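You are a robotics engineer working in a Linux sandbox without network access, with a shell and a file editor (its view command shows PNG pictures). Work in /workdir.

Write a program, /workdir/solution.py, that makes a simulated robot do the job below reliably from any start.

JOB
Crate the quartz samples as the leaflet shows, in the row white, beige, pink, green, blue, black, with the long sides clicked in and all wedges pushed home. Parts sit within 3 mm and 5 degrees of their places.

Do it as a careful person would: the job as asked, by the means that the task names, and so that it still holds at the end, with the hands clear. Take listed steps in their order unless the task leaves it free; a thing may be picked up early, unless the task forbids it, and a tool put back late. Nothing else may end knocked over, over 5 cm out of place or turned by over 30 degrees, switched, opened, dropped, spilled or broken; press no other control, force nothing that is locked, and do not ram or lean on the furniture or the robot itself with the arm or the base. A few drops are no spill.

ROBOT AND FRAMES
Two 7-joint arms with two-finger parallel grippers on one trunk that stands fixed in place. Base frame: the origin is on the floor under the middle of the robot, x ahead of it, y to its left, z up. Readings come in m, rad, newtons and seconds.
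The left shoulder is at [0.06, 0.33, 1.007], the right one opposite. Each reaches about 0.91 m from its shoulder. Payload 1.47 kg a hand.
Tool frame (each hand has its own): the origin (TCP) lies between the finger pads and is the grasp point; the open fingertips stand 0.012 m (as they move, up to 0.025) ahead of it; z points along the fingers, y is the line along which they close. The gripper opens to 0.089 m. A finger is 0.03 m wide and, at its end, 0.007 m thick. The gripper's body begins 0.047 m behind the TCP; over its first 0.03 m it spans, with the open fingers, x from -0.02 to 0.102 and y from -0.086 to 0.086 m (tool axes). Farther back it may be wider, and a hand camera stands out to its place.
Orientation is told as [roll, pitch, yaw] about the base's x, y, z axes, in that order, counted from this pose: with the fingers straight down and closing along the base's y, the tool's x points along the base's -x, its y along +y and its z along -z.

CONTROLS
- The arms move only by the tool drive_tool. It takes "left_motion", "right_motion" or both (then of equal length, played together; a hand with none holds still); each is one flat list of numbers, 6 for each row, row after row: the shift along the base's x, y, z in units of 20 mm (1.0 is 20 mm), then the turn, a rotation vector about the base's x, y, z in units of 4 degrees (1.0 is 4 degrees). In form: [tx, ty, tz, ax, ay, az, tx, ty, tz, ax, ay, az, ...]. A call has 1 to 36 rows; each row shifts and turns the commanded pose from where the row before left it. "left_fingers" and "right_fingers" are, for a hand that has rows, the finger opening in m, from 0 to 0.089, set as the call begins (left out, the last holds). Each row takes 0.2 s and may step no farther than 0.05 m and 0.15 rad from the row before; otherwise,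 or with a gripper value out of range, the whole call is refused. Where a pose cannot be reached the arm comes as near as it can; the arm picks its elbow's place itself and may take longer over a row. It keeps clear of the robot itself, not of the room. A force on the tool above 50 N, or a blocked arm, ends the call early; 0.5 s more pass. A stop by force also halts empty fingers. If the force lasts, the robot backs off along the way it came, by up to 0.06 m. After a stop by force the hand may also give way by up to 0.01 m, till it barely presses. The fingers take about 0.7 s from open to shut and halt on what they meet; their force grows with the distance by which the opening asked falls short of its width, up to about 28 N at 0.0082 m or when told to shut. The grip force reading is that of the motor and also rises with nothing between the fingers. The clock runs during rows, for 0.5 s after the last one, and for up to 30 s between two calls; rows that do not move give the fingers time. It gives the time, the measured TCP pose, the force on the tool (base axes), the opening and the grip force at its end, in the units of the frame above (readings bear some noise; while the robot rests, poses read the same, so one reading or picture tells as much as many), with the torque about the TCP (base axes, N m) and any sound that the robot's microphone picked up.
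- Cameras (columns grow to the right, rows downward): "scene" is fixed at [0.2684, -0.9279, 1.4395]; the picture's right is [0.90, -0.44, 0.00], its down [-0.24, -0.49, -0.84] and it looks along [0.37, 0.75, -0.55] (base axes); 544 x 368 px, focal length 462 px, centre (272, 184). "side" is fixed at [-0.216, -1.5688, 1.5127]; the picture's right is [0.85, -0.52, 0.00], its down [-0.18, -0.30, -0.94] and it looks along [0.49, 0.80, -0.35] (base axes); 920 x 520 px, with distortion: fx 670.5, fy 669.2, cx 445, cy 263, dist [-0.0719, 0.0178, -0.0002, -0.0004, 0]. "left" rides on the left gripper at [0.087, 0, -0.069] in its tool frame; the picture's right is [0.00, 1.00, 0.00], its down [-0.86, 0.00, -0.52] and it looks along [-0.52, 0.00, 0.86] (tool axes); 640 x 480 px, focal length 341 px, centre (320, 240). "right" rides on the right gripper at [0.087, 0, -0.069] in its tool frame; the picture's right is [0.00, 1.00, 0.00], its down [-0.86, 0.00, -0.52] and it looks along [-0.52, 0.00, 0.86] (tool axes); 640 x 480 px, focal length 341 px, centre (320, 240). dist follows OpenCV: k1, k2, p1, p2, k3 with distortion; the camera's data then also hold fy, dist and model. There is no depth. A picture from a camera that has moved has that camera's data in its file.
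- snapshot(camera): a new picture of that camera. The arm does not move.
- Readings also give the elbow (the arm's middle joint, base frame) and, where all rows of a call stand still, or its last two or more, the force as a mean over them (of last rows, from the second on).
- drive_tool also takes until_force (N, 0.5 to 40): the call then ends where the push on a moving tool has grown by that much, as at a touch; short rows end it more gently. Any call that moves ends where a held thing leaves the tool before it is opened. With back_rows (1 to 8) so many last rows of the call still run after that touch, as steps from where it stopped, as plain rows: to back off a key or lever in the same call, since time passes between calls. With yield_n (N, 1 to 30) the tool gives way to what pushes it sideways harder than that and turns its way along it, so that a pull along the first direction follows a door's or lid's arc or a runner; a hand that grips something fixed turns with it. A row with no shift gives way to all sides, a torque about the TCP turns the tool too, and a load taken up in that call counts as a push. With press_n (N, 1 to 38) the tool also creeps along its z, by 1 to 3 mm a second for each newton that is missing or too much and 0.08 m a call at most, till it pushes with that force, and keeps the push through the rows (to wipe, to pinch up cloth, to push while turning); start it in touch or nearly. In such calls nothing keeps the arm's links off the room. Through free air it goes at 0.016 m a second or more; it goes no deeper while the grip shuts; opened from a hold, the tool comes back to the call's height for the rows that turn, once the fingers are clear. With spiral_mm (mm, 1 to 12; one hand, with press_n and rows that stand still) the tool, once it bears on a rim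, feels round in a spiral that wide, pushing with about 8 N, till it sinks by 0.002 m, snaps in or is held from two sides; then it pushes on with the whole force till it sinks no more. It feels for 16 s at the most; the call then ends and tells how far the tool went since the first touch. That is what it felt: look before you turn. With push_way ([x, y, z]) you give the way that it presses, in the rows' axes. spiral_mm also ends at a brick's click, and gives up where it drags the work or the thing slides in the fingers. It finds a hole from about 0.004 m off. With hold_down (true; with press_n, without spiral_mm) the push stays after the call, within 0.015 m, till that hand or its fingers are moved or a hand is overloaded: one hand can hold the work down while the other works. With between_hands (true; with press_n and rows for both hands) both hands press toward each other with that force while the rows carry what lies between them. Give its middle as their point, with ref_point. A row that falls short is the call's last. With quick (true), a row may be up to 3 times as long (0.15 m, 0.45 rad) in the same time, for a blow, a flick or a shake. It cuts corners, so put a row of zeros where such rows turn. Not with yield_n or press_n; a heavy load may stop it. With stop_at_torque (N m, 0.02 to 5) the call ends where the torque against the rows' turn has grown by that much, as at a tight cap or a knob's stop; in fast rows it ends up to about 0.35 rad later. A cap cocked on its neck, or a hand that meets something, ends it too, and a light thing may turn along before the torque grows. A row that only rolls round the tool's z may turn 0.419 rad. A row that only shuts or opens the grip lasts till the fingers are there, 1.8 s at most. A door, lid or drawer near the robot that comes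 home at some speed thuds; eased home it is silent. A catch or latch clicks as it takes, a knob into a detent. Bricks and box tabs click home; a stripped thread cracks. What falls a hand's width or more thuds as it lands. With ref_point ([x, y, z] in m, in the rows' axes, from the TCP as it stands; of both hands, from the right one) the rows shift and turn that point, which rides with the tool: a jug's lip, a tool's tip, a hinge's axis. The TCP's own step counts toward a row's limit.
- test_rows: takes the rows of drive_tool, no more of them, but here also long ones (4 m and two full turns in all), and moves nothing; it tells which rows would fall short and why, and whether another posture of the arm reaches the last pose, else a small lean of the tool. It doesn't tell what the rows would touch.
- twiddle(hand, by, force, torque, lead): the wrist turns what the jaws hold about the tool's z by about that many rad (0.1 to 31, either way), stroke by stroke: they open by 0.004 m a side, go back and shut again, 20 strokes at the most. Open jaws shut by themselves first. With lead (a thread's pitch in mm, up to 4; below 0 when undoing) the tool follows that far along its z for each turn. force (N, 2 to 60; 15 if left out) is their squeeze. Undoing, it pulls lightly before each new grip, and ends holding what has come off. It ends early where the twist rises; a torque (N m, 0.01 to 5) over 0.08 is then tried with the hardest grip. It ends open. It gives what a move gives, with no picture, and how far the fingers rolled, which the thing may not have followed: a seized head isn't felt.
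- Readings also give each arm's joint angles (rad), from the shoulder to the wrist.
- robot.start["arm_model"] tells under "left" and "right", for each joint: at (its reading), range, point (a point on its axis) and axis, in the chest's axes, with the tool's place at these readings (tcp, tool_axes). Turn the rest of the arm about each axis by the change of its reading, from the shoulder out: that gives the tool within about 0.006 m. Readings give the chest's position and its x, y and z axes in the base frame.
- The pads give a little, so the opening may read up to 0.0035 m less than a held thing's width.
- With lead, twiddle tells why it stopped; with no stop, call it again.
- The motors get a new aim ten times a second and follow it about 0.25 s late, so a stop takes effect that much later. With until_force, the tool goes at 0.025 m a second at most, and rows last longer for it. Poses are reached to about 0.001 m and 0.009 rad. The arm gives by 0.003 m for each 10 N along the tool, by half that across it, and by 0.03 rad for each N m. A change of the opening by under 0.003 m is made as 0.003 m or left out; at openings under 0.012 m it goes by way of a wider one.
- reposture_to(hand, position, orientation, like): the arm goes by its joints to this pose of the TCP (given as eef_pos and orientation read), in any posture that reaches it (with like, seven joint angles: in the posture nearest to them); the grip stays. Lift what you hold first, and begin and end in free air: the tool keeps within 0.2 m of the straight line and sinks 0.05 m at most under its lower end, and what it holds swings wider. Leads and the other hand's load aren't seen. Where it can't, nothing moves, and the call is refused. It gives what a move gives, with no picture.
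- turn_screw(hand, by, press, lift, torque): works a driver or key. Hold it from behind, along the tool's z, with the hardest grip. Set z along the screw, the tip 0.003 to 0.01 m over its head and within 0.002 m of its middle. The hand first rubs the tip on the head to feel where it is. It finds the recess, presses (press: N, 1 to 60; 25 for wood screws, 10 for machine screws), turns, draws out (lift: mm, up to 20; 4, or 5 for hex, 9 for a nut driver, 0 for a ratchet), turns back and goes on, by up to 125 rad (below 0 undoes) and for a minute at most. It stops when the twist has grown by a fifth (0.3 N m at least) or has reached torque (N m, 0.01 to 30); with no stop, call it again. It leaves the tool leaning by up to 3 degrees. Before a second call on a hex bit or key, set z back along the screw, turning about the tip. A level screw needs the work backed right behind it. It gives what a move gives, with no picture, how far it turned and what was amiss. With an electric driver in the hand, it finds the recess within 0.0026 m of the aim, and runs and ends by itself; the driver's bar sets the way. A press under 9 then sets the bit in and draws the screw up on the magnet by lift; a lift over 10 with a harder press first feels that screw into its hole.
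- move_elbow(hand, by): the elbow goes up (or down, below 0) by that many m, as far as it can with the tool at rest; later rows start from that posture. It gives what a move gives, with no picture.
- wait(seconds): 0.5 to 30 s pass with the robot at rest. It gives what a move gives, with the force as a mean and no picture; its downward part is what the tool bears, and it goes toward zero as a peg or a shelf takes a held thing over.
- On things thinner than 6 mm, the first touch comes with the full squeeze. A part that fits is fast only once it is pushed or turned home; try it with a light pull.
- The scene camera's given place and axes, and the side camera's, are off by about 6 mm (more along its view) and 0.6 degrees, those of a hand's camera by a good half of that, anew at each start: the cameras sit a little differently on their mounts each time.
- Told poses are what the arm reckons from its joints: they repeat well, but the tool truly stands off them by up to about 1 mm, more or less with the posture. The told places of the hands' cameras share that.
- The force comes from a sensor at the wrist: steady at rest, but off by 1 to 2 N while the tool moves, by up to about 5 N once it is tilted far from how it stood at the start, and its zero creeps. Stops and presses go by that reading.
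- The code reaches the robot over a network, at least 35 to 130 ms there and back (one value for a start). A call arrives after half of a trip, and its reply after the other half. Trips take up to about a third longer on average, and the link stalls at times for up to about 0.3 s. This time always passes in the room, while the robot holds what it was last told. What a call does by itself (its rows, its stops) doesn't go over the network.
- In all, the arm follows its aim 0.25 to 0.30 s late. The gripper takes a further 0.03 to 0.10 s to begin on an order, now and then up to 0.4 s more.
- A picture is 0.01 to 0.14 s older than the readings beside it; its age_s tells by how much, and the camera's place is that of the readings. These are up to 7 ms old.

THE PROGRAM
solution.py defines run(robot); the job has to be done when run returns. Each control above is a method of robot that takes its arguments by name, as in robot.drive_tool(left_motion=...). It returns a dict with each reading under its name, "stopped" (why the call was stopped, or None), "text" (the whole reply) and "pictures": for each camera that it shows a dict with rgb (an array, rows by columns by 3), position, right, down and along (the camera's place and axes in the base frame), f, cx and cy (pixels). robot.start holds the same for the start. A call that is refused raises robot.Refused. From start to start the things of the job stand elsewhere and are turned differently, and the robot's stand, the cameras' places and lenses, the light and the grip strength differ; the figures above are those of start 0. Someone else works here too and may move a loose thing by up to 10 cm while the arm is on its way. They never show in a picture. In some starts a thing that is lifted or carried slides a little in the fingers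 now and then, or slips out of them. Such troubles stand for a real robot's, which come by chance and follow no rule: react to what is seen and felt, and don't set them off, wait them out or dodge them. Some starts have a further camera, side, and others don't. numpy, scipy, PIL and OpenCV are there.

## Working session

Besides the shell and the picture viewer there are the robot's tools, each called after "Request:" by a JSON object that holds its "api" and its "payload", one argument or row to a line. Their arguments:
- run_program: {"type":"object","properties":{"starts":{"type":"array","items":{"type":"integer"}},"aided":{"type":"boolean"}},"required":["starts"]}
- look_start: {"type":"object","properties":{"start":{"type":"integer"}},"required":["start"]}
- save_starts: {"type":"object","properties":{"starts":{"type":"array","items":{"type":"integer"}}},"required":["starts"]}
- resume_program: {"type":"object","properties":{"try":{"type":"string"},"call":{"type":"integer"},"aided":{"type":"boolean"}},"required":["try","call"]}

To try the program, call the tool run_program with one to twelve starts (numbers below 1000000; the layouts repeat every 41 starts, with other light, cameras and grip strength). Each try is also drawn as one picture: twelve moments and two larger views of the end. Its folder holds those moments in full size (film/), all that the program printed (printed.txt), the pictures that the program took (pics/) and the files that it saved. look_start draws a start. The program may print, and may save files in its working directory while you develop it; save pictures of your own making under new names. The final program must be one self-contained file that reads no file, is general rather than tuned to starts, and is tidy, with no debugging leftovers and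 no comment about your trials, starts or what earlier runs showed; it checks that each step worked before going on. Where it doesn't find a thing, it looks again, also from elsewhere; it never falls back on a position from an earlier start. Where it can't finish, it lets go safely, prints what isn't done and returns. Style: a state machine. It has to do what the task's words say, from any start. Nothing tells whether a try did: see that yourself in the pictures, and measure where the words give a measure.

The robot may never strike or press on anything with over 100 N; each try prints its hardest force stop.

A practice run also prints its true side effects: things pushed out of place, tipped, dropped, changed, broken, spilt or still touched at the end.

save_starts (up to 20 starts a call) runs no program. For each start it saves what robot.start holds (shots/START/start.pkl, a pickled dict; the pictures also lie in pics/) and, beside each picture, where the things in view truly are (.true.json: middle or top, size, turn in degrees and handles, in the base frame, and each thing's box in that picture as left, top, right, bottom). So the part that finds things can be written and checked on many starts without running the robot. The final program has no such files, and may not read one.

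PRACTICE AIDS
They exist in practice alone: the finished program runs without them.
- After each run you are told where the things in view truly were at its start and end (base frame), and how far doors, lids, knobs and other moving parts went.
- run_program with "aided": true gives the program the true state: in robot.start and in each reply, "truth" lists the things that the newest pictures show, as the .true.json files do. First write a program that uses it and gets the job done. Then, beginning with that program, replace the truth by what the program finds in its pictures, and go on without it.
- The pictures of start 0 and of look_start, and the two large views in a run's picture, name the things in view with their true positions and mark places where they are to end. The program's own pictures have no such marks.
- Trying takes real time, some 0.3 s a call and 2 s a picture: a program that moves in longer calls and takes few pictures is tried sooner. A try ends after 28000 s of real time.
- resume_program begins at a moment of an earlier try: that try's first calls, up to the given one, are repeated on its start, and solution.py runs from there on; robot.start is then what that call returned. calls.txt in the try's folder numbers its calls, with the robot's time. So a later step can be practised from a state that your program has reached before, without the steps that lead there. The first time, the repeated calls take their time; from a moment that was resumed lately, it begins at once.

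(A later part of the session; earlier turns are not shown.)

```bash
cd /workdir; cat src/d_arm.py
```

```text
# --------------------------------------------------------------------------
# An arm
# --------------------------------------------------------------------------

class Arm:
    """Moves one arm and keeps its latest readings."""

    def __init__(self, robot, name):
        self.robot, self.name = robot, name
        self.side = 1 if name == "left" else -1
        chest = np.array(robot.start["chest axes"]).T
        self.shoulder = robot.start["chest position"] + chest @ robot.start["arm_model"][name]["point"][0]
        self.mount = np.eye(4)     # correction to its camera's told pose
        self.bias = np.zeros(3)    # correction to its camera's told positions
        self.offset = np.zeros(3)  # correction to its tool's
        self.parking = tool_pose([0.55, self.side * 0.56, 1.07, 0, -0.05, np.pi + self.side * 0.4])
        self.partner = None
        self.held, self.grasp, self.held_width = None, None, 0
        self.fell_short, self.snapped = False, False
        self.read(robot.start)

    def read(self, reply):
        self.pose = frame(reply[f"{self.name}_eef_pos"] + self.offset)
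        self.pose[:3, :3] = Rotation.from_euler("xyz", reply[f"{self.name}_orientation"]).as_matrix() @ HAND_DOWN
        self.width = reply[f"{self.name}_grip_width"]
        self.joints = np.array(reply[f"{self.name}_joint angles"])
        self.stopped = reply["stopped"]
        self.snapped = self.snapped or "snap" in reply["text"]

    def call(self, control, **arguments):
        """Make a move; its reply holds the readings of both arms."""
        reply = getattr(self.robot, control)(**arguments)
        self.read(reply)
        self.partner.read(reply)

    def shift_readings(self, shift):
        self.offset, self.pose = self.offset + shift, shifted(self.pose, shift)

    def agree_with(self, picture):
        """The tool's readings stand a little off its camera's: draw them together."""
        self.shift_readings(0.3 * (picture.told[:3, 3] + self.bias - (self.pose @ CAMERA_IN_TOOL)[:3, 3]))

    def play(self, rows, fingers=None, **options):
        """Run rows of shifts and turns; tell whether they ran to their end."""
        rows = np.array(rows) / np.repeat([0.02, 4 * DEG], 3)
        if fingers is not None:
            options[f"{self.name}_fingers"] = float(np.clip(fingers, 0, WIDE_OPEN))
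        for first in range(0, len(rows), 36):
            self.call("drive_tool", **{f"{self.name}_motion": rows[first:first + 36].ravel().tolist()}, **options)
            if self.stopped:
                return False
        return True

    def follow(self, poses, pace=0.04, rest=0, **options):
        """Go through poses in straight steps."""
        rows = []
        for start, end in itertools.pairwise([self.pose, *poses]):
            shift, turn = step_between(start, end)
            count = int(max(np.linalg.norm(shift), 0.29 * np.linalg.norm(turn)) / pace) + 1
            rows += [np.r_[shift, turn] / count] * count
        return self.play(rows + [np.zeros(6)] * rest, **options)

    def rest(self, rows=2, **options):
        return self.play(np.zeros((rows, 6)), **options)

    def nudge(self, shift, **options):
        return self.follow([shifted(self.pose, shift)], **options)

    def reposture(self, goal):
        """Go to a pose by the joints, in the posture that leaves them the most room."""
        orientation = Rotation.from_matrix(goal[:3, :3] @ HAND_DOWN).as_euler("xyz")
        self.call("reposture_to", hand=self.name, position=(goal[:3, 3] - self.offset).tolist(),
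                  orientation=orientation.tolist(), like=EASY_POSTURE.tolist())

    def raise_elbow(self):
        """An elbow that has drifted sideways would swing the shoulder round to its stop."""
        if abs(self.joints[2]) > 30 * DEG:
            self.call("move_elbow", hand=self.name, by=0.15)

    def is_twisted(self):
        """Whether the joints have drifted from the posture that the plans count on."""
        return abs(self.joints[2]) > 70 * DEG or abs(self.side * self.joints[6] - self.roll(self.pose)) > np.pi

    def has_dropped(self):
        return self.width < self.held_width - 4 * MM

    def held_pose(self):
        return self.pose @ inverse(self.grasp)

    def is_at(self, goal, within=4 * MM):
        shift, turn = step_between(self.pose, goal)
        return np.linalg.norm(shift) < within and np.linalg.norm(turn) < 10 * within

    def stretch(self, pose):
        """Distance from the shoulder to the wrist that a tool pose asks for."""
        axis = pose[:3, 2]
        way = pose[:3, 3] - WRIST_BEHIND * axis - self.shoulder
        along = way @ axis
        return math.hypot(math.sqrt(max(way @ way - along ** 2, 0)) - WRIST_ASIDE, along)

    def bearing(self, pose):
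        way = pose[:3, 3] - WRIST_BEHIND * pose[:3, 2] - self.shoulder
        return math.atan2(way[1], way[0])

    def coordinates(self, pose):
        """Position, lean and heading; the heading is unwrapped as the last joint turns."""
        x, y, z = pose[:3, 2]
        lean = np.array([y, -x, 0]) * math.atan2(math.hypot(x, y), -z) / max(math.hypot(x, y), 1e-9)
        heading = yaw_of(frame(rotvec=-lean)[:3, :3] @ pose[:3, :3] @ HAND_DOWN)
        bearing = self.bearing(pose)
        return np.r_[pose[:3, 3], lean[:2], bearing + (heading - bearing) % (2 * np.pi)]

    def roll(self, pose):
        """Turn of the last joint from the middle of its range."""
        return self.coordinates(pose)[5] - self.bearing(pose) - np.pi

    def reaches(self, pose, stretch=FULL_STRETCH):
        return (0.27 < self.stretch(pose) < stretch and pose[0, 3] > 0.24 and self.side * pose[1, 3] > -0.3
                and pose[2, 2] < -math.cos(FULL_LEAN) and abs(self.roll(pose)) < FULL_ROLL)

    def limbs(self, pose):
        """Boxes for the wrist and the forearm at a tool pose."""
        wrist = pose[:3, 3] - WRIST_BEHIND * pose[:3, 2]
        back = unit(self.shoulder + 0.1 * UP - wrist)
        aside = unit(np.array([-back[1], back[0], 0]))
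        axes = np.array([back, aside, np.cross(back, aside)]).T
        return Boxes(np.array([wrist + 0.03 * back, wrist + 0.2 * back]), np.array([axes, axes]),
                     np.array([(0.08, 0.09, 0.055), (0.12, 0.06, 0.05)]))

    def boxes(self, pose=None, hand=None):
        pose = self.pose if pose is None else pose
        hand = hand_boxes(self.width) if hand is None else hand
        return Boxes.joined([hand.at(pose), self.limbs(pose)])


def tool_pose(coordinates):
    pose = frame(coordinates[:3], (coordinates[3], coordinates[4], 0)) @ frame(rotvec=(0, 0, coordinates[5]))
    pose[:3, :3] = pose[:3, :3] @ HAND_DOWN
    return pose


# --------------------------------------------------------------------------
# Routes
# --------------------------------------------------------------------------

class Router:
    """Finds a way between two tool poses that is in reach and clear of things."""
    SCALE = np.array([1, 1, 1, 0.25, 0.25, 0.15])
    MARGIN = 0.016
    random = np.random.default_rng(0)

    def __init__(self, arm, hand, obstacles, start, goal):
        self.arm, self.hand, self.obstacles = arm, hand, obstacles
        self.ends = [arm.coordinates(start), arm.coordinates(goal)]
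        self.end_gaps = [self.gap(start), self.gap(goal)]
        self.stretch = max(FULL_STRETCH, arm.stretch(start), arm.stretch(goal)) + 0.5 * MM
        self.roll = max(FULL_ROLL, abs(arm.roll(start)), abs(arm.roll(goal))) + 3 * DEG

    def gap(self, pose):
        return self.arm.boxes(pose, self.hand).clearance(self.obstacles, 0.04)

    def distance(self, a, b):
        return np.linalg.norm((a - b) * self.SCALE, axis=-1)

    def room(self, point):
        """Clearance beyond what is asked for here; less is asked close to either end."""
        pose = tool_pose(point)
        if (not 0.25 < self.arm.stretch(pose) < self.stretch or point[0] < 0.22
                or abs(point[5] - self.arm.bearing(pose) - np.pi) > self.roll):
            return -1
        asked = min(gap - 0.5 * MM + 0.2 * max(self.distance(point, end) - 0.025, 0)
                    for gap, end in zip(self.end_gaps, self.ends))
        return self.gap(pose) - min(asked, self.MARGIN)

    def advance(self, a, b):
        """The share of the straight way from a to b that is free."""
        length, done, ahead = max(self.distance(a, b), 1e-9), 0.0, 0.0
        while done < 1:
            room = self.room(a + ahead * (b - a))
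            if room < 0:
                break
            done, ahead = ahead, min(1.0, ahead + max(0.8 * room, 0.005) / length)
        return done

    def is_free(self, way):
        return all(self.advance(a, b) == 1 for a, b in itertools.pairwise(way))

    def over_the_top(self):
        start, goal = self.ends
        for height in max(start[2], goal[2]) + np.array([0, 0.025, 0.05, 0.08, 0.11, 0.15]):
            way = [start, np.r_[start[:2], height, start[3:]], np.r_[goal[:2], height, goal[3:]], goal]
            if self.is_free(way):
                return way
        return None

    def grow_trees(self, rounds):
        """Two random trees, one from each end, that grow till they meet."""
        trees = [[(end, None)] for end in self.ends]

        def extend(tree, target):
            nearest = int(self.distance(np.array([point for point, _ in tree]), target).argmin())
            origin = tree[nearest][0]
            share = self.advance(origin, target)
            if share < 1 and share * self.distance(origin, target) < 0.01:
                return 0
            tree.append((origin + (share if share == 1 else 0.85 * share) * (target - origin), nearest))
            return share

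        def branch(tree, index=-1):
            point, parent = tree[index]
            return [point] + ([] if parent is None else branch(tree, parent))

        for turn in range(rounds):
            own, other = trees[turn % 2], trees[1 - turn % 2]
            target = own[self.random.integers(len(own))][0] + self.random.uniform(0.2, 1) * (
                self.random.normal((-0.02, 0, 0.07, 0, -0.1, 0), (0.07, 0.09, 0.05, 0.15, 0.15, 0.2)))
            if np.hypot(*target[3:5]) < 65 * DEG and extend(own, target) and extend(other, own[-1][0]) == 1:
                return branch(trees[0])[::-1] + branch(trees[1])[1:]
        return None

    def shortened(self, way):
        short, index = [way[0]], 0
        while index < len(way) - 1:
            index = next(k for k in range(len(way) - 1, index, -1) if k == index + 1 or self.is_free([way[index], way[k]]))
            short.append(way[index])
        return short

    def find(self, rounds=400):
        """Tool poses 0.2 s apart, slower near things and at corners; None if there is no way."""
        way = self.ends if self.is_free(self.ends) else self.over_the_top() or self.grow_trees(rounds)
        if way is None:
            return None
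        poses = []
        for a, b in itertools.pairwise(self.shortened(way)):
            length = max(np.linalg.norm((b - a)[:3]), 0.29 * (np.linalg.norm((b - a)[3:5]) + abs((b - a)[5])), 1e-9)
            done, pace = 0.0, 0.004
            while done < length:
                gap = self.gap(tool_pose(a + done / length * (b - a)))
                pace = min(np.clip(1.3 * gap, 0.01, 0.038), pace + 0.012, 0.012 + 0.5 * (length - done))
                done = min(length, done + pace)
                poses.append(tool_pose(a + done / length * (b - a)))
            poses.append(poses[-1])
        return poses
```

```bash
cd /workdir; cat src/e_scene.py
```

```text
# --------------------------------------------------------------------------
# What is where
# --------------------------------------------------------------------------

@dataclass(eq=False)
class Part:
    kind: Kind
    pose: np.ndarray
    colour: str = ""
    sunk: float = 0        # lift in mm that frees it from what it stands in
    seated: bool = False
    fetched: bool = False
    sought: bool = False   # found again a moment ago
    astray: bool = False   # it has fallen, and neither stands in a stand nor lies upright on the bench

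    @property
    def boxes(self):
        return self.kind.shape.boxes.at(self.pose)

    @property
    def middle(self):
        return apply(self.pose, self.kind.shape.middle)

    @property
    def upright(self):
        return self.pose[2, 2] > 0.95


@dataclass(eq=False)
class Seat:
    kind: Kind
    place: np.ndarray      # from the middle of the base's top
    colour: str = ""
    part: Part = None
    tries: int = 0
    failed_grips: list = field(default_factory=list)

    def __str__(self):
        x, y = self.place[:2, 3]
        where = ["far"] * int(x > 0) + ["near"] * int(x < 0) + ["left"] * int(y > 0) + ["right"] * int(y < 0)
        return " ".join(([self.colour] if self.colour else where) + [self.kind.name])

    def takes(self, part):
        return part.kind is self.kind and part.colour == self.colour

    def poses(self, crate):
        """The poses in which a part sits rightly here."""
        return [crate @ self.place @ spot(0, 0, 0, yaw) for yaw in ((0,) if self.kind is WEDGE else (0, 180))]

    def entry(self, crate):
        """The way from the seat to where a part waits before it goes in."""
        if self.kind is WEDGE:
            return (crate @ self.place)[:3, :3] @ np.array([-WEDGE.sunk_in - 6, 0, WEDGE.hover]) * MM
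        return (self.kind.sunk_in + self.kind.hover) * MM * UP


def leaflet_steps():
    """The seats, in the leaflet's order."""
    return ([Seat(COMB, spot(x, 0, -11, 90)) for x in (26, -26)]
            + [Seat(SAMPLE, spot(0, 82.5 - 33 * k, 8), colour) for k, colour in enumerate(ROW)]
            + [Seat(SIDE, spot(x, 0, -11, 90)) for x in (53.5, -53.5)]
            + [Seat(END, spot(0, y, 0)) for y in (-104.5, 104.5)]
            + [Seat(BATTEN, spot(x, 0, 89, 90)) for x in (26, -26)]
            + [Seat(LID, spot(0, 0, 104, 90))]
            + [Seat(WEDGE, spot(x, y, 113, yaw)) for x, yaw in ((69.5, 180), (-69.5, 0)) for y in (-55, 55)])


@dataclass
class Scene:
    station: np.ndarray    # where the base stood at first; the stands are fixed round it
    crate: np.ndarray      # where it stands now
    parts: list
    leaflet: np.ndarray = None
    surveyed: bool = False

    def at(self, x, y, z):
        return apply(self.station, np.array([x, y, z]) * MM)

    @property
    def bench(self):
        return self.at(0, 0, BENCH_Z)[2]

    def region(self, x, y, half_depth, half_width):
        x, y, _ = self.at(x, y, 0)
        return max(x - half_depth, self.at(-290, 0, 0)[0]), x + half_depth, y - half_width, y + half_width

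    def solids(self, *without):
        sets = [BENCH.at(self.station), STANDS.at(self.station), BASE.boxes.at(self.crate)]
        if self.leaflet is not None:
            sets.append(LEAFLET.boxes.at(self.leaflet))
        return Boxes.joined(sets + [part.boxes for part in self.parts if part not in without])

    def obstacles(self, *without):
        """What the hands keep clear of; before the survey, all the room that things might take."""
        return self.solids(*without) if self.surveyed else UNSURVEYED.at(self.station)

    def move_crate(self, pose):
        for part in self.parts:
            if part.seated:
                part.pose = pose @ inverse(self.crate) @ part.pose
        self.crate = pose

    def fit_crate(self, pictures):
        """Fit the base together with the parts that sit in it without play; seek it if it has slid away."""
        tight = [part for part in self.parts if part.seated and part.kind in (COMB, SIDE, END, LID)]
        shape = Assembly([(BASE, np.eye(4))] + [(part.kind.shape, inverse(self.crate) @ part.pose) for part in tight])

        def fit_from(guess, slack, spans):
            others = [part.boxes.at(guess @ inverse(self.crate)) if part.seated else part.boxes
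                      for part in self.parts if part not in tight]
            return fit_edges(shape, guess, pictures, Boxes.joined([STANDS.at(self.station)] + others), slack, spans)

        fits = [fit_from(self.crate, (1.5, 1.5, 0.7, 0, 0, 0.7), (6, 4, 2.5, 1.5, 1.5))]
        if fits[0].share < 0.45 and fits[0].count > 60:
            top, rest = (LID.shape, spot(0, 0, 104, 90)) if self.has_lid() else (BASE, np.eye(4))
            matches = outline_matches(top, rest, pictures, (*self.region(0, 0, 0.25, 0.3), self.crate[2, 3]),
                                      Boxes.of([]), np.arange(-20, 21, 2) * DEG, 3)
            for guess in [self.crate] + [match @ inverse(rest) for match in matches]:
                fits.append(fit_from(guess, (6, 6, 0.7, 0, 0, 3), (14, 9, 5, 3, 2, 1.5)))
        return max(fits, key=lambda fit: fit.share * (fit.count > 60) + 0.05 * (fit is fits[0]))

    def has_lid(self):
        return any(part.kind is LID and part.seated for part in self.parts)

    def missing(self, kind):
        return KIT[kind] - sum(part.kind is kind for part in self.parts)

    def foreseen(self, seats, kind):
        """The scene as it will be when the turn of a kind of part has come."""
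        earlier = list(itertools.takewhile(lambda seat: seat.kind is not kind, seats))
        used = {seat.kind for seat in earlier}
        return replace(self, parts=[part for part in self.parts if part.kind not in used]
                       + [Part(seat.kind, self.crate @ seat.place, seated=True) for seat in earlier])


def find_base(pictures):
    """The base's pose from the picture that shows it best; None if none does."""
    fits = []
    for picture in pictures:
        for guess in outline_matches(BASE, np.eye(4), [picture], BASE_REGION, Boxes.of([]), np.arange(-20, 21, 2) * DEG, 2):
            fits.append(fit_edges(BASE, guess, [picture], Boxes.of([]), (10, 10, 3, 0, 0, 3)))
    best = max(fits, key=lambda fit: fit.share * fit.count)
    return best.pose if best.share > 0.65 and best.count > 70 else None


def colour_of(part, pictures, scene):
    """A sample's colour as a share of the base's; None if it doesn't show."""
    shares = []
    top = apply(scene.crate, np.array([(x, y, 0) for x in (-68, 0, 68) for y in range(-120, 121, 20)]) * MM)
    for picture in pictures:
        wood = picture.values("smooth", top, scene.solids().grown(-0.5 * MM))
        if len(wood) > 3:
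            shares += list(skin_values([picture], "smooth", SAMPLE.shape, part.pose, scene.solids(part)) / np.median(wood, 0))
    return np.median(shares, 0) if len(shares) > 8 else None


def name_colours(scene, pictures):
    """Share out the colours that no sample has yet among the samples that have none."""
    unnamed = [part for part in scene.parts if part.kind is SAMPLE and not part.colour]
    names = [name for name in ROW if name not in [part.colour for part in scene.parts]]
    if len(unnamed) == len(names) == 1:
        unnamed[0].colour = names[0]
        return
    seen = [(part, colour) for part in unnamed if (colour := colour_of(part, pictures, scene)) is not None]
    if seen:
        ratios = np.log([[colour / ROW[name] for name in names] for _, colour in seen])
        for row, column in zip(*linear_sum_assignment(ratios.var(2) + 0.1 * ratios.mean(2) ** 2)):
            seen[row][0].colour = names[column]


def slack_of(part, shift, turn):
    """Slack for a fit of a part that has fallen, stands in a stand or lies free."""
    if part.astray:
        return 1.5, 1.5, 1.5, 0.7, 0.7, 0.7
    return (shift, 2, 0.7, 0.5, 0, 2) if part.sunk else slack_on_floor(part.pose, shift, turn)


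def is_room_for(part, scene, *without):
    return part.boxes.clearance(scene.solids(part, *without)) > -2.5 * MM


def find_in_stands(kind, scene, pictures):
    """Add the parts of a kind that stand in their stands, as all do at first."""
    expected = [Part(kind, scene.station @ stand, sunk=STAND_DEPTH) for stand in STANDS_OF[kind]]
    scene.parts += expected
    for part in expected:
        fit = fit_edges(kind.shape, part.pose, pictures, scene.solids(part), (3, 1, 0.7, 1, 0, 0.7))
        if fit.share < 0.5:
            fit = fit_along(kind.shape, part.pose, pictures, scene.solids(part), (3, 1, 0.7, 1, 0, 0.7))
            part.pose = fit.pose
        print("   stand", kind.name, round(fit.share, 2), fit.count)  # DEV
        if fit.share < 0.42 or fit.count < 20:
            scene.parts.remove(part)


def floor_matches(kind, rests, scene, pictures, region, floor):
    """Poses at which parts of a kind may lie on a floor: wedges by their colour, others by their outline."""
    solids, (x0, x1, y0, y1) = scene.solids(), region
    if kind is WEDGE:
        return [guess for picture in pictures for patch in red_patches(picture, floor, solids.grown(3 * MM))
                if x0 < patch[:, 0].mean() < x1 and y0 < patch[:, 1].mean() < y1
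                for rest in rests for guess in wedge_matches(patch, picture, rest, floor, solids)]
    yaws = np.arange(0, 180 if kind in (BATTEN, LID, SAMPLE) else 360, 1.5 if kind is BATTEN else 2) * DEG
    return [guess for rest in rests for guess in outline_matches(
        kind.shape, rest, pictures, (*region, floor), solids.grown(2 * MM), yaws, 2 * scene.missing(kind) + 1)]


def fit_guesses(kind, guesses, scene, pictures, slack=None):
    """Fit each guess to the pictures that have it in view; without a slack, it stays level on its floor."""
    solids = scene.solids()
    return [fit_edges(kind.shape, guess, [picture for picture in pictures if picture.contains(apply(guess, kind.shape.corners)).any()],
                      solids, slack or slack_on_floor(guess, 4, 10 if kind is WEDGE else 2)) for guess in guesses]


def add_best(kind, fits, scene, pictures):
    """Add the missing parts of a kind by the best of the fits, as far as they are good and have room."""
    added = []
    for fit in sorted(fits, key=lambda fit: (0.3 - fit.share) * fit.count ** 0.25):
        part = Part(kind, fit.pose)
        if scene.missing(kind) and fit.share > 0.47 and fit.count > 0.3 * len(kind.shape.points) and is_room_for(part, scene):
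            red = skin_values(pictures, "red", kind.shape, fit.pose, scene.solids())
            if kind is not WEDGE or red.sum() > max(0.5 * len(red), 10):
                print("   found", kind.name, round(fit.share, 2), fit.count)  # DEV
                scene.parts.append(part)
                added.append(part)
    return added


def find_laid_out(scene, pictures, region):
    """Find the parts as they are laid out for the job."""
    for kind in STANDS_OF:
        find_in_stands(kind, scene, pictures)
    for kind in FETCHING_HOLDS:
        guesses = floor_matches(kind, kind.resting_poses()[:1], scene, pictures, region, scene.bench)
        add_best(kind, fit_guesses(kind, guesses, scene, pictures), scene, pictures)


def find_anywhere(kind, scene, pictures, region, seats):
    """Find missing parts of a kind wherever they have come to rest: in stands or seats, lying or leaning."""
    places = [scene.station @ stand for stand in STANDS_OF.get(kind, ())]
    places += [scene.crate @ seat.place for seat in seats if seat.kind is kind]
    fits = [fit_along(kind.shape, place, pictures, scene.solids(), (3, 1, 2, 1.5, 1.5, 1)) for place in places]
    guesses = floor_matches(kind, kind.resting_poses(), scene, pictures, region, scene.bench)
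    fits += fit_guesses(kind, guesses, scene, pictures)
    if kind is WEDGE:
        for height in (BENCH_Z + 8, BENCH_Z + 20, 0, 89, 104, 113):
            guesses += floor_matches(kind, kind.resting_poses(), scene, pictures, region, scene.at(0, 0, height)[2])
    else:
        x0, x1, y0, y1 = region
        room = Boxes.of([np.array([x0, x1, y0, y1, scene.bench, scene.bench + 0.28]) / MM])
        guesses += askew_matches(kind, pictures, room, scene.solids())
    loose = fit_guesses(kind, guesses, scene, pictures, (3, 3, 3) + (8 if kind is WEDGE else 3,) * 3)
    for part in add_best(kind, fits + [replace(fit, share=fit.share - 0.04) for fit in loose], scene, pictures):
        take_stock(part, scene)


def take_stock(part, scene):
    """Note whether a part that was found again has gone astray, and what lift frees it."""
    if part.kind is SAMPLE and part.pose[2, 2] < 0:
        part.pose = part.pose @ turned_about(SAMPLE.shape.middle, (np.pi, 0, 0))
    foot, others = part.pose[:3, 3], scene.solids(part)
    if part.kind in STANDS_OF:
        misses = np.abs([apply(inverse(scene.station @ stand), foot) for stand in STANDS_OF[part.kind]])
        part.astray = not (part.pose[2, 2] > 0.99 and np.any(misses[:, 1:].max(1) < 3 * MM))
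    else:
        part.astray = not (part.pose[2, 2] > 0.998 and abs(foot[2] - scene.bench) < 2.5 * MM)
    if part.astray or part.kind in STANDS_OF:
        way = way_to_free(part.kind, part.pose, scene.crate)
        part.sunk = next((lift for lift in range(0, 120, 2)
                          if part.kind.shape.boxes.at(shifted(part.pose, (lift + 4) * MM * way)).clearance(others) > 2.5 * MM), 120)
    part.sought = True
    print("STOCK", part.kind.name, part.astray, part.sunk, np.round(part.middle * 1000, 1), np.round(part.pose[2, :3], 2))  # DEV


def way_to_free(kind, pose, crate):
    """The way in which a part comes out of what it stands in: a wedge back out of its lug, a plate up along its faces."""
    if kind is WEDGE:
        misses = [distance_between(crate @ seat.place @ spot(along, 0, 0), pose)
                  for seat in leaflet_steps() if seat.kind is WEDGE for along in range(-28, 1, 4)]
        return -pose[:3, 0] + 0.1 * UP if min(misses) < 8 * MM else UP
    normal = pose[:3, 1]
    return unit(UP - normal * normal[2]) if abs(normal[2]) < 0.6 else UP


def forget_moved(scene, pictures):
    """Drop the parts, other than those in the crate, that the pictures show to be gone."""
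    for part in [part for part in scene.parts if not part.seated and not part.sunk]:
        fit = fit_edges(part.kind.shape, part.pose, pictures, scene.solids(part), slack_of(part, 3, 3))
        if fit.count > 0.3 * len(part.kind.shape.points):
            if fit.share < 0.45:
                scene.parts.remove(part)
            else:
                part.pose = fit.pose


def viewpoints(arm, target, distances, asides, stretch=0.62):
    """Tool poses in reach from which the camera has the target in the clear part of its picture."""
    way = target - arm.shoulder
    bearing = math.atan2(way[1], way[0])
    turn = frame(rotvec=(0, 0, bearing))[:3, :3]
    poses = []
    for roll, outward, aside in itertools.product(range(-144, 145, 36), (-20, 0, 12, 24, 36, 50), asides):
        lean = turn @ np.array([aside, -outward, 0]) * DEG
        pose = tool_pose(np.r_[0, 0, 0, lean[:2], bearing + np.pi + roll * DEG])
        for distance in distances:
            view = shifted(pose, target - apply(pose @ CAMERA_IN_TOOL, distance * unit(np.array([0, -0.22, 1]))))
            if arm.reaches(view, stretch):
                poses.append(view)
    return poses


def slope_of_view(pose, target):
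    """Angle of the camera's line of sight from the vertical."""
    return math.acos(unit((pose @ CAMERA_IN_TOOL)[:3, 3] - target)[2])
```

```bash
cd /workdir; cat src/f_plan.py
```

```text
# --------------------------------------------------------------------------
# Planning a grasp
# --------------------------------------------------------------------------

AWKWARD = 4.5              # a plan that costs more is better split in two


@dataclass(eq=False)
class Grip:
    pose: np.ndarray       # of the tool in the part's frame, once the fingers are shut
    width: float
    cost: float
    nudge: np.ndarray      # how the fingers move the part as they shut
    span: float            # what the part takes up between the fingers before that


def grip_pose(place, top, floor, turn, width):
    """The tool, turned from straight down, with what its pads cover between floor and top centred over a place."""
    pose = np.eye(4)
    pose[:3, :3] = turn[:3, :3] @ HAND_DOWN
    tip = tip_ahead(width)
    lowest = apply(pose, [(x, y, tip) for x in (-0.013, 0.013) for y in (-width / 2 - 0.007, width / 2 + 0.007)])[:, 2].min()
    pad = apply(pose, [(x * MM, 0, tip - z * MM) for x in range(-13, 14, 2) for z in range(0, 38, 2)])
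    covering = pad[pad[:, 2] <= max(lowest + top - floor, pad[:, 2].min())]
    return shifted(pose, np.r_[place - covering.mean(0)[:2], floor - lowest])


def shows_an_end(shape, pose):
    """Whether the camera of a hand at this pose has one of a shape's two ends in its picture."""
    _, down, ahead = apply(inverse(pose @ CAMERA_IN_TOOL), [(x, 0, shape.high[2]) for x in (shape.low[0], shape.high[0])]).T
    return np.any(np.abs(down) < 0.67 * ahead)


@functools.cache
def upright_grips(kind):
    """Grips on an upright part's two faces, by which it can go into its seat."""
    grips, width = [], kind.thickness * MM
    for (along, top, floor, cost), tilt, yaw in itertools.product(kind.holds, range(-48, 49, 8), (0, 180)):
        pose = grip_pose((along * MM, 0), top * MM, floor * MM, frame(rotvec=(0, tilt * DEG, 0)) @ spot(0, 0, 0, yaw), width)
        if abs(tilt) <= kind.tilt and hand_boxes(width + 2 * MM).at(pose).clearance(kind.shape.boxes) > 0.9 * MM:
            cost += (tilt / 25) ** 2 + 1.5 * (kind is BATTEN and not shows_an_end(kind.shape, pose))
            grips += [Grip(pose, width, cost + abs(lean), turned_about(8 * MM * UP, (lean * DEG, 0, 0)), width)
                      for lean in kind.leans]
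    return grips


@functools.cache
def fetching_grips(kind):
    """Grips that only have to bring an upright part nearer: slanting, off its middle, and turning it as they shut."""
    grips = []
    for (x, y, top, floor, heading, width, cost), tilt, lean, twist in itertools.product(
            FETCHING_HOLDS[kind], range(-60, 61, 10), (0, -12, 12, -24, 24), range(-45, 46, 15)):
        span = (width + 30 * abs(math.sin(twist * DEG))) / math.cos(twist * DEG) + (top - floor) * abs(math.sin(lean * DEG))
        floor += (span + 10 - width) / 2 * abs(math.sin(lean * DEG))
        turn = spot(0, 0, 0, heading) @ frame(rotvec=(lean * DEG, 0, 0)) @ frame(rotvec=(0, tilt * DEG, 0))
        for yaw in (0, 180) if top - floor > 4 + width * abs(math.sin(lean * DEG)) and span < 80 else ():
            pose = grip_pose((x * MM, y * MM), top * MM, floor * MM, turn @ spot(0, 0, 0, yaw), width * MM)
            grips.append(Grip(pose, width * MM, cost + (tilt / 45) ** 2 + (lean / 14) ** 2 + (twist / 28) ** 2,
                              turned_about(np.array([x, y, 0]) * MM, (0, 0, twist * DEG)), span * MM))
    return grips


@dataclass
class Plan:
    arm: Arm
    part: Part
    grip: Grip
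    opening: float         # of the fingers as they come down
    run_up: np.ndarray     # from the pick to where the hand starts to come in
    goal: np.ndarray       # the part's pose at the end
    entry: np.ndarray      # from there to where it waits before it goes in
    cost: float
    seat: Seat = None
    origin: Part = None    # the part as it stood when it was taken

    @property
    def pick(self):
        return self.part.pose @ self.grip.nudge @ self.grip.pose


def lift_of(part, grip):
    """The two shifts that free a part once it is gripped, and raise it clear."""
    axes = (part.pose @ grip.nudge)[:3, :3]
    freeing = -(part.sunk + 6) * axes[:, 0] if part.kind is WEDGE and part.sunk else part.sunk * axes[:, 2]
    return freeing * MM, (freeing + HOVER * UP) * MM


def strain(arm, pose):
    """How awkward a tool pose is for the arm; infinite if it is out of reach."""
    if not arm.reaches(pose):
        return np.inf
    return (max(arm.stretch(pose) - 0.58, 0) / 0.04) ** 2 + (max(abs(arm.roll(pose)) / DEG - 115, 0) / 40) ** 2


def least_gap(arm, width, start, shift, obstacles):
    """The least clearance of the hand while it shifts from a pose."""
    hand, shares = hand_boxes(round(width, 4)), np.linspace(0, 1, math.ceil(np.linalg.norm(shift) / 0.015) + 1)
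    return min(arm.boxes(shifted(start, share * shift), hand).clearance(obstacles, 0.01) for share in shares)


def way_out(arm, pose, width, obstacles):
    """The best straight shift by which an open hand leaves a pose, and its clearance."""
    best = (None, -np.inf)
    for length, way in itertools.product((0.06, 0.04), (-pose[:3, 2], UP)):
        if arm.reaches(shifted(pose, length * way)):
            gap = least_gap(arm, width, pose, length * way, obstacles)
            if gap > best[1] + MM:
                best = (length * way, gap)
    return best


def tightness(gap):
    return np.inf if gap < 0.4 * MM else 2 * max(1 - gap / 0.004, 0) ** 2


def putting_cost(arm, place, entry, width, obstacles):
    """What the room for the hand costs while it brings a part in and leaves it."""
    cost = tightness(least_gap(arm, width, place, entry, obstacles))
    return cost if cost == np.inf else cost + tightness(way_out(arm, place, width + 0.005, obstacles)[1]) / 2


def ways_to_put(arms, grips, goals, entry, obstacles):
    """Cost, arm, grip and goal of each way to bring a part to one of the goals, the easiest first."""
    ways = []
    for arm, grip, goal in itertools.product(arms, grips, goals):
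        cost = grip.cost + strain(arm, goal @ grip.pose) + strain(arm, shifted(goal, entry) @ grip.pose) / 2
        if cost < np.inf:
            ways.append((cost + putting_cost(arm, goal @ grip.pose, entry, grip.width, obstacles), arm, grip, goal))
    return sorted((way for way in ways if way[0] < np.inf), key=lambda way: way[0])


def plan_move(arms, part, goals, entry, grips, failed_grips, obstacles):
    """The easiest way to take a part to one of the goals, or None."""
    options = []
    for arm, grip in itertools.product(arms, grips):
        pick = part.pose @ grip.nudge @ grip.pose
        cost = grip.cost + 1.5 * failed_grips.count(grip) + strain(arm, pick)
        if cost < np.inf:
            cost += strain(arm, shifted(pick, lift_of(part, grip)[-1])) / 2
            options.append((cost, len(options), arm, grip, pick))
    best, bound = None, np.inf
    for cost, _, arm, grip, pick in sorted(options) if goals else ():
        if cost >= bound:
            break
        if min(least_gap(arm, width, pick, np.zeros(3), obstacles) for width in (grip.span + 0.006, grip.width)) < 0.4 * MM:
            continue
        puts = [strain(arm, goal @ grip.pose) + strain(arm, shifted(goal, entry) @ grip.pose) / 2 + rank / len(goals) * (len(goals) > 2)
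                for rank, goal in enumerate(goals)]
        if cost + min(puts, default=np.inf) >= bound:
            continue
        takes = []
        for extra, penalty in ((0.024, 0), (0.016, 0.1), (0.01, 0.4), (0.006, 1)):
            if not takes or penalty < min(takes)[0]:
                opening = min(grip.span + extra, WIDE_OPEN)
                run_up, gap = way_out(arm, pick, opening, obstacles)
                takes.append((penalty + tightness(gap), len(takes), opening, run_up))
        take, _, opening, run_up = min(takes)
        for index in np.argsort(puts):
            total = cost + take + puts[index]
            if total < bound:
                total += putting_cost(arm, goals[index] @ grip.pose, entry, grip.width, obstacles)
            if total < bound:
                best, bound = Plan(arm, part, grip, opening, run_up, goals[index], entry, total), total
    return best


def plan_seating(scene, arms, part, seat):
    """The easiest way to take an upright part straight to a seat, or None."""
    if not part.upright:
        return None
    plan = plan_move(arms, part, seat.poses(scene.crate), seat.entry(scene.crate), upright_grips(part.kind),
                     seat.failed_grips, scene.obstacles(part))
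    return plan and replace(plan, seat=seat)


def match_up(scene, arms, parts, seats):
    """Plans that give as many of the seats as can be a part each, in the order of the seats."""
    plans = [[plan_seating(scene, arms, part, seat) for part in parts] for seat in seats]
    costs = np.array([[plan.cost if plan else 1000 for plan in row] for row in plans]).reshape(len(seats), len(parts))
    return [plans[row][column] for row, column in zip(*linear_sum_assignment(costs)) if plans[row][column]]


def free_spots(scene, later, part):
    """Upright poses on the bench with room round them, now and later; the handiest first."""
    now, later = (Boxes.joined([STANDS.at(scene.station), BASE.boxes.at(scene.crate)]
                               + [other.boxes for other in when.parts if other is not part]) for when in (scene, later))
    now = Boxes.joined([now] + [LEAFLET.boxes.at(scene.leaflet) for _ in range(scene.leaflet is not None)])
    hand = Boxes.of([(-60, 60, -70, 70, 60, 300)])
    spots = []
    for x, y, yaw in itertools.product(range(-170, 131, 30), range(-480, 521, 25), range(0, 360, 45)):
        place = spot(x, y, BENCH_Z, yaw)
        pose = scene.station @ place
        if apply(place, part.kind.shape.corners)[:, 0].min() > -190 * MM and hand.at(pose).clearance(later) > 0:
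            room = part.kind.shape.boxes.at(pose).clearance(now, 0.04)
            if room > 0.018:
                spots.append((0.1 * np.hypot(x + 40, y) * MM - room, len(spots), pose))
    return [pose for _, _, pose in sorted(spots)]


def plan_fetching(scene, later, arms, part, seat):
    """A way to move an upright part to a spot from which it can later go to its seat with ease, or None."""
    if not part.upright or part.kind not in FETCHING_HOLDS:
        return None
    later = replace(later, parts=[other for other in later.parts if other is not part])
    endings = ways_to_put(arms, upright_grips(part.kind), seat.poses(scene.crate), seat.entry(scene.crate), later.obstacles())
    spots = [pose for pose in free_spots(scene, later, part)
             if any(strain(arm, pose @ grip.pose) < 1 for cost, arm, grip, _ in endings if cost < endings[0][0] + 3)]
    plans = []
    for _ in range(6):
        plan = plan_move(arms, part, spots, HOVER * MM * UP, fetching_grips(part.kind), seat.failed_grips,
                         scene.obstacles(part))
        if plan is None:
            break
        onward = plan_seating(later, arms, replace(part, pose=plan.goal), seat)
        if onward:
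            plans.append(replace(plan, cost=plan.cost + onward.cost))
            if onward.cost < AWKWARD / 2:
                break
        spots = [pose for pose in spots if np.linalg.norm(offset_from(plan.goal, pose) * np.repeat([1, 0.2], 3)) > 0.1]
    return min(plans, key=lambda plan: plan.cost, default=None)
```

```bash
cd /workdir; sed -n 1,290p src/h_job.py
```

```text
# --------------------------------------------------------------------------
# Moving about and looking
# --------------------------------------------------------------------------

class Trouble(Exception):
    """A step did not work."""


class Worker:
    """Both arms, their cameras, and the scene that they move in."""

    def __init__(self, robot):
        self.robot = robot
        self.arms = left, right = Arm(robot, "left"), Arm(robot, "right")
        left.partner, right.partner = right, left
        self.scene = None

    def picture(self, arm, data):
        blinds = [finger_boxes(arm.width).grown(2 * MM).at(arm.pose), arm.partner.boxes()]
        return Picture(data, arm, Boxes.joined(blinds))

    def look(self, arm):
        picture = self.picture(arm, self.robot.snapshot(camera=arm.name)["pictures"][arm.name])
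        arm.agree_with(picture)
        return picture

    def obstacles(self, arm):
        return Boxes.joined([self.scene.obstacles(arm.held), arm.partner.boxes().grown(0.02)])

    def route(self, arm, goal, width, rounds=400):
        hand = [hand_boxes(round(width, 3))] + ([arm.held.kind.shape.boxes.at(inverse(arm.grasp))] if arm.held else [])
        return Router(arm, Boxes.joined(hand), self.obstacles(arm), arm.pose, goal).find(rounds)

    def travel(self, arm, goal, fingers=None):
        """Go to a pose; the fingers narrow before the hand leaves, and widen when it has arrived."""
        arm.raise_elbow()
        narrow = fingers is not None and fingers < arm.width - 3 * MM
        poses = self.route(arm, goal, fingers if narrow else arm.width)
        if poses is None:
            raise Trouble("there is no free way")
        if not arm.follow([arm.pose] * 2 * narrow + poses, rest=1, fingers=fingers if narrow else None):
            raise Trouble(f"stopped on the way: {arm.stopped}")
        arm.fell_short = not arm.is_at(goal, 6 * MM)
        if arm.fell_short:
            raise Trouble("the arm fell short")
        if fingers is not None and fingers > arm.width + 2 * MM:
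            arm.rest(2, fingers=fingers)

    def straighten(self, arm):
        """Rise clear of things and take up the easy posture again."""
        arm.fell_short = False
        arm.nudge(np.r_[0.04 * unit(arm.shoulder - arm.pose[:3, 3])[:2], max(1.1 - arm.pose[2, 3], 0)], pace=0.015)
        arm.reposture(shifted(arm.parking, 0.08 * UP))

    def park(self, arm):
        if not arm.is_at(arm.parking, 0.03):
            self.travel(arm, arm.parking)
        if arm.is_twisted():
            arm.reposture(arm.parking)

    def take_turn(self, arm):
        """Get the other arm out of the way, and this one into a good posture."""
        self.park(arm.partner)
        if arm.is_twisted():
            self.park(arm)

    def views(self, arm, target, distances):
        """Free tool poses from which the arm's camera sees a target, the steepest and easiest first."""
        obstacles, solids = self.obstacles(arm), self.scene.solids().grown(-2 * MM)
        views = [view for view in viewpoints(arm, target, distances)
                 if arm.boxes(view, hand_boxes(WIDE_OPEN)).clearance(obstacles) > 0.012]
        return sorted(views, key=lambda view: slope_of_view(view, target) + 0.3 * abs(arm.roll(view))
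                      + solids.hide((view @ CAMERA_IN_TOOL)[:3, 3], target[None], 0.02)[0])

    def look_at(self, target, distances, count=1, arm=None):
        """Pictures of a target from as different sides as the nearer arm can manage."""
        arm = arm or min(self.arms, key=lambda arm: np.linalg.norm(arm.shoulder - target))
        self.take_turn(arm)
        views = self.views(arm, target, distances)
        views = views[:1] + [view for view in views[1:] if slope_of_view(view, target) < 42 * DEG]
        chosen = views[:1]
        for _ in range(min(count, len(views)) - 1):
            chosen.append(max(views, key=lambda view: min(np.linalg.norm(view[:3, :3] - c[:3, :3]) for c in chosen)))
        pictures = []
        for view in sorted(chosen, key=lambda view: arm.roll(view) * np.sign(-arm.roll(arm.pose))):
            self.travel(arm, view, WIDE_OPEN)
            pictures.append(self.look(arm))
        return pictures

    def look_across(self, holder):
        """A picture, face on, of what one hand holds, by the other hand; none if that can't get there."""
        arm, part = holder.partner, holder.held
        points, screens = apply(part.pose, part.kind.shape.points), Boxes.joined([self.scene.solids(part), holder.boxes()])

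        def worth(view):
            eye = (view @ CAMERA_IN_TOOL)[:3, 3]
            facing = min(abs(unit(eye - part.middle) @ part.pose[:3, 1]), 0.8)
            return facing * np.mean(~screens.hide(eye, points)) / np.linalg.norm(eye - part.middle) ** 0.5

        for view in sorted(self.views(arm, part.middle, (0.22, 0.28, 0.35)), key=worth, reverse=True)[:6]:
            if self.route(arm, view, arm.width, 30):
                self.travel(arm, view, WIDE_OPEN)
                picture = self.look(arm)
                self.park(arm)
                return [picture]
        return []

    def move_crate(self, pose):
        self.scene.move_crate(pose)

    def follow_crate(self, pictures):
        """Bring the crate's pose up to date; tell whether the pictures leave it without doubt."""
        fit = self.scene.fit_crate(pictures)
        self.debug("crate", pictures, None, self.scene.crate, fit)  # DEV
        if fit.count > 60 and fit.share > 0.42:
            self.move_crate(fit.pose)
        return fit.count <= 60 or fit.share > 0.42

    def line_up(self, picture):
        """Take out the small difference between the hands' cameras, so that a picture agrees on where the crate is."""
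        fit = self.scene.fit_crate([picture])
        self.debug("crate across", [picture], None, self.scene.crate, fit)  # DEV
        if fit.count > 60 and fit.share > 0.42:
            if distance_between(fit.pose, self.scene.crate) < 3.5 * MM:
                picture.told = self.scene.crate @ inverse(fit.pose) @ picture.told
            else:
                self.move_crate(fit.pose)

    def refit(self, part, pictures, slack, spans=(10, 6, 4, 2.5, 1.5, 1.5), pivot=None):
        fit = fit_edges(part.kind.shape, part.pose, pictures, self.scene.solids(part), slack, spans, pivot)
        self.debug("part", pictures, part, part.pose, fit)  # DEV
        return fit

    def debug(self, *args):  # DEV
        pass  # DEV


# --------------------------------------------------------------------------
# The job, as a state machine: each state does its step and returns the next state
# --------------------------------------------------------------------------

SURVEY = [((-70, 160), (140, 130), (120, 430), (-70, 450)), ((-70, -140), (150, -130), (20, -430))]
WHOLE_BENCH = (0, 0, 0.34, 0.64)
TRIES = 6                  # for each seat
PECKS = [(0, 0), (0, 0.7), (0, -0.7), (1, 0), (-1, 0), (0.8, 0.8), (-0.8, -0.8), (0.8, -0.8), (-0.8, 0.8)]


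class Job(Worker):
    def __init__(self, robot):
        super().__init__(robot)
        self.seats = leaflet_steps()
        self.plan = None
        self.pictures = []
        self.last_seen = None      # where to begin a search
        self.surveys = 0

    def waiting(self):
        return [seat for seat in self.seats if not seat.part]

    def run(self, state=None):
        state = state or self.get_ready
        while state:
            try:
                state = state()
            except (Trouble, self.robot.Refused) as trouble:
                print(f"Trouble in {state.__name__}: {trouble}")
                print("   ^", self.robot.n)  # DEV
                seat = (self.waiting() or self.seats[-1:])[0]
                seat.tries += 1
                seat.failed_grips += [self.plan.grip] if self.plan else []
                state = self.recover if seat.tries < TRIES else self.give_up if seat.tries == TRIES else None
        undone = ", ".join(map(str, self.waiting()))
        print(f"Not done: {undone}." if undone else "The samples are crated.")

    # ---- getting to know the bench

    def get_ready(self):
        """Find the base in the first pictures, or else from above the bench."""
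        station = find_base([self.picture(arm, self.robot.start["pictures"][arm.name]) for arm in self.arms])
        for arm in self.arms:
            arm.reposture(arm.parking)
        near, _, right, left, top = BASE_REGION
        for y in (0, left / 2, right / 2):
            if station is None:
                self.scene = Scene(frame((near + 0.25, y, top)), np.eye(4), [])
                station = find_base(self.look_at(self.scene.at(50, 0, 0), (0.36, 0.42), 2))
        self.scene = None if station is None else Scene(station, station, [])
        if not self.scene:
            raise Trouble("the base doesn't show")
        return self.calibrate

    def calibrate(self):
        """Find how each camera sits on its mount, and make both arms agree on where the base is."""
        scene, stations, self.pictures = self.scene, [], []
        for arm, spots in zip(self.arms, SURVEY):
            pictures = self.look_at(scene.at(0, 0, 0), (0.23, 0.29), 5, arm)
            stations.append(calibrate(arm, pictures, scene.station, Boxes.of([])))
            if stations[-1] is None:
                raise Trouble("the base doesn't show well enough")
            scene.station = scene.crate = stations[0]
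            shift = stations[0][:3, 3] - stations[-1][:3, 3] - arm.bias
            arm.bias = arm.bias + shift
            arm.shift_readings(shift)
            for x, y in spots:
                pictures += self.look_at(scene.at(x, y, BENCH_Z), (0.36, 0.42), 1, arm)
            self.pictures += pictures
        return self.survey

    def survey(self):
        scene, pictures = self.scene, self.pictures
        scene.leaflet = find_leaflet(pictures, scene.station)
        find_missing(scene, pictures, scene.region(*WHOLE_BENCH))
        scene.surveyed, self.pictures = True, []
        return self.search if any(map(scene.missing, KIT)) else self.clear_the_way

    def clear_the_way(self):
        """Bring nearer now what would be out of reach, or hemmed in, once the crate stands."""
        for kind in FETCHING_HOLDS:
            later = self.scene.foreseen(self.seats, kind)
            seats = [seat for seat in self.seats if seat.kind is kind]
            parts = [part for part in self.scene.parts if part.kind is kind]
            plans = [plan for plan in match_up(later, self.arms, parts, seats) if plan.cost < AWKWARD]
            parts = [part for part in parts if all(plan.part is not part for plan in plans)]
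            for part, seat in zip(parts, [seat for seat in seats if all(plan.seat is not seat for plan in plans)]):
                self.plan = None if part.fetched else plan_fetching(self.scene, later, self.arms, part, seat)
                if self.plan:
                    return self.approach
        return self.choose

    # ---- one part after the other

    def go_on(self):
        return self.choose if self.seats[0].part else self.clear_the_way

    def choose(self):
        """Plan the leaflet's next step."""
        waiting = self.waiting()
        if not waiting:
            return self.inspect
        seats = [seat for seat in waiting if (seat.kind, seat.colour) == (waiting[0].kind, waiting[0].colour)]
        parts = [part for part in self.scene.parts if not part.seated and seats[0].takes(part)]
        if not parts:
            return self.search
        plans = match_up(self.scene, self.arms, parts, seats)
        if plans:
            self.plan = plans[0]
            return self.approach
        for part in parts:
            self.plan = plan_fetching(self.scene, self.scene, self.arms, part, seats[0])
            if self.plan:
                return self.approach
        raise Trouble(f"no way to bring the {seats[0]} to its place")

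    def approach(self):
        """Bring the hand close to the part, and see exactly where it is."""
        plan = self.plan
        arm, part = plan.arm, plan.part
        self.take_turn(arm)
        self.travel(arm, shifted(plan.pick, plan.run_up), plan.opening)
        pictures = [self.look(arm)]
        fit = self.refit(part, pictures, slack_of(part, 4, 4))
        if part.sunk and fit.share < 0.6:
            fit = fit_along(part.kind.shape, part.pose, pictures, self.scene.solids(part), slack_of(part, 3, 3))
        if not fit.is_sure(0.45 if part.sunk or part.kind is LID else 0.65) and (fit.share < 0.4 or not part.sought):
            self.lose(part)
            raise Trouble(f"the {part.kind.name} isn't seen where it was")
        part.pose, part.sought = fit.pose, False
        return self.grip

    def grip(self):
        plan = self.plan
        arm, part, pick = plan.arm, plan.part, plan.pick
        start = shifted(pick, plan.run_up)
        self.last_seen = part.middle
        arm.follow([start, shifted(pick, 0.03 * unit(plan.run_up))], pace=0.015)
        if not arm.follow([pick], pace=0.005, until_force=4):
            if not arm.is_at(pick, 3.5 * MM):
                arm.follow([start], pace=0.01)
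                raise Trouble(f"the fingers met something on their way to the {part.kind.name}")
            arm.nudge(MM * UP)
        arm.rest(3, fingers=0)
        if not -4 * MM < arm.width - plan.grip.width < max(2 * MM, plan.grip.span - plan.grip.width):
            arm.rest(3, fingers=plan.opening)
            arm.follow([start], pace=0.01)
            raise Trouble(f"the fingers didn't shut on the {part.kind.name}")
        miss = offset_from(pick, arm.pose)
        arm.held, arm.snapped = part, False
        arm.grasp = plan.grip.pose @ frame(miss[:3] * (1, 0, 1), miss[3:] * (0, 1, 0))
        lift = [shifted(arm.pose, shift) for shift in lift_of(part, plan.grip)]
```

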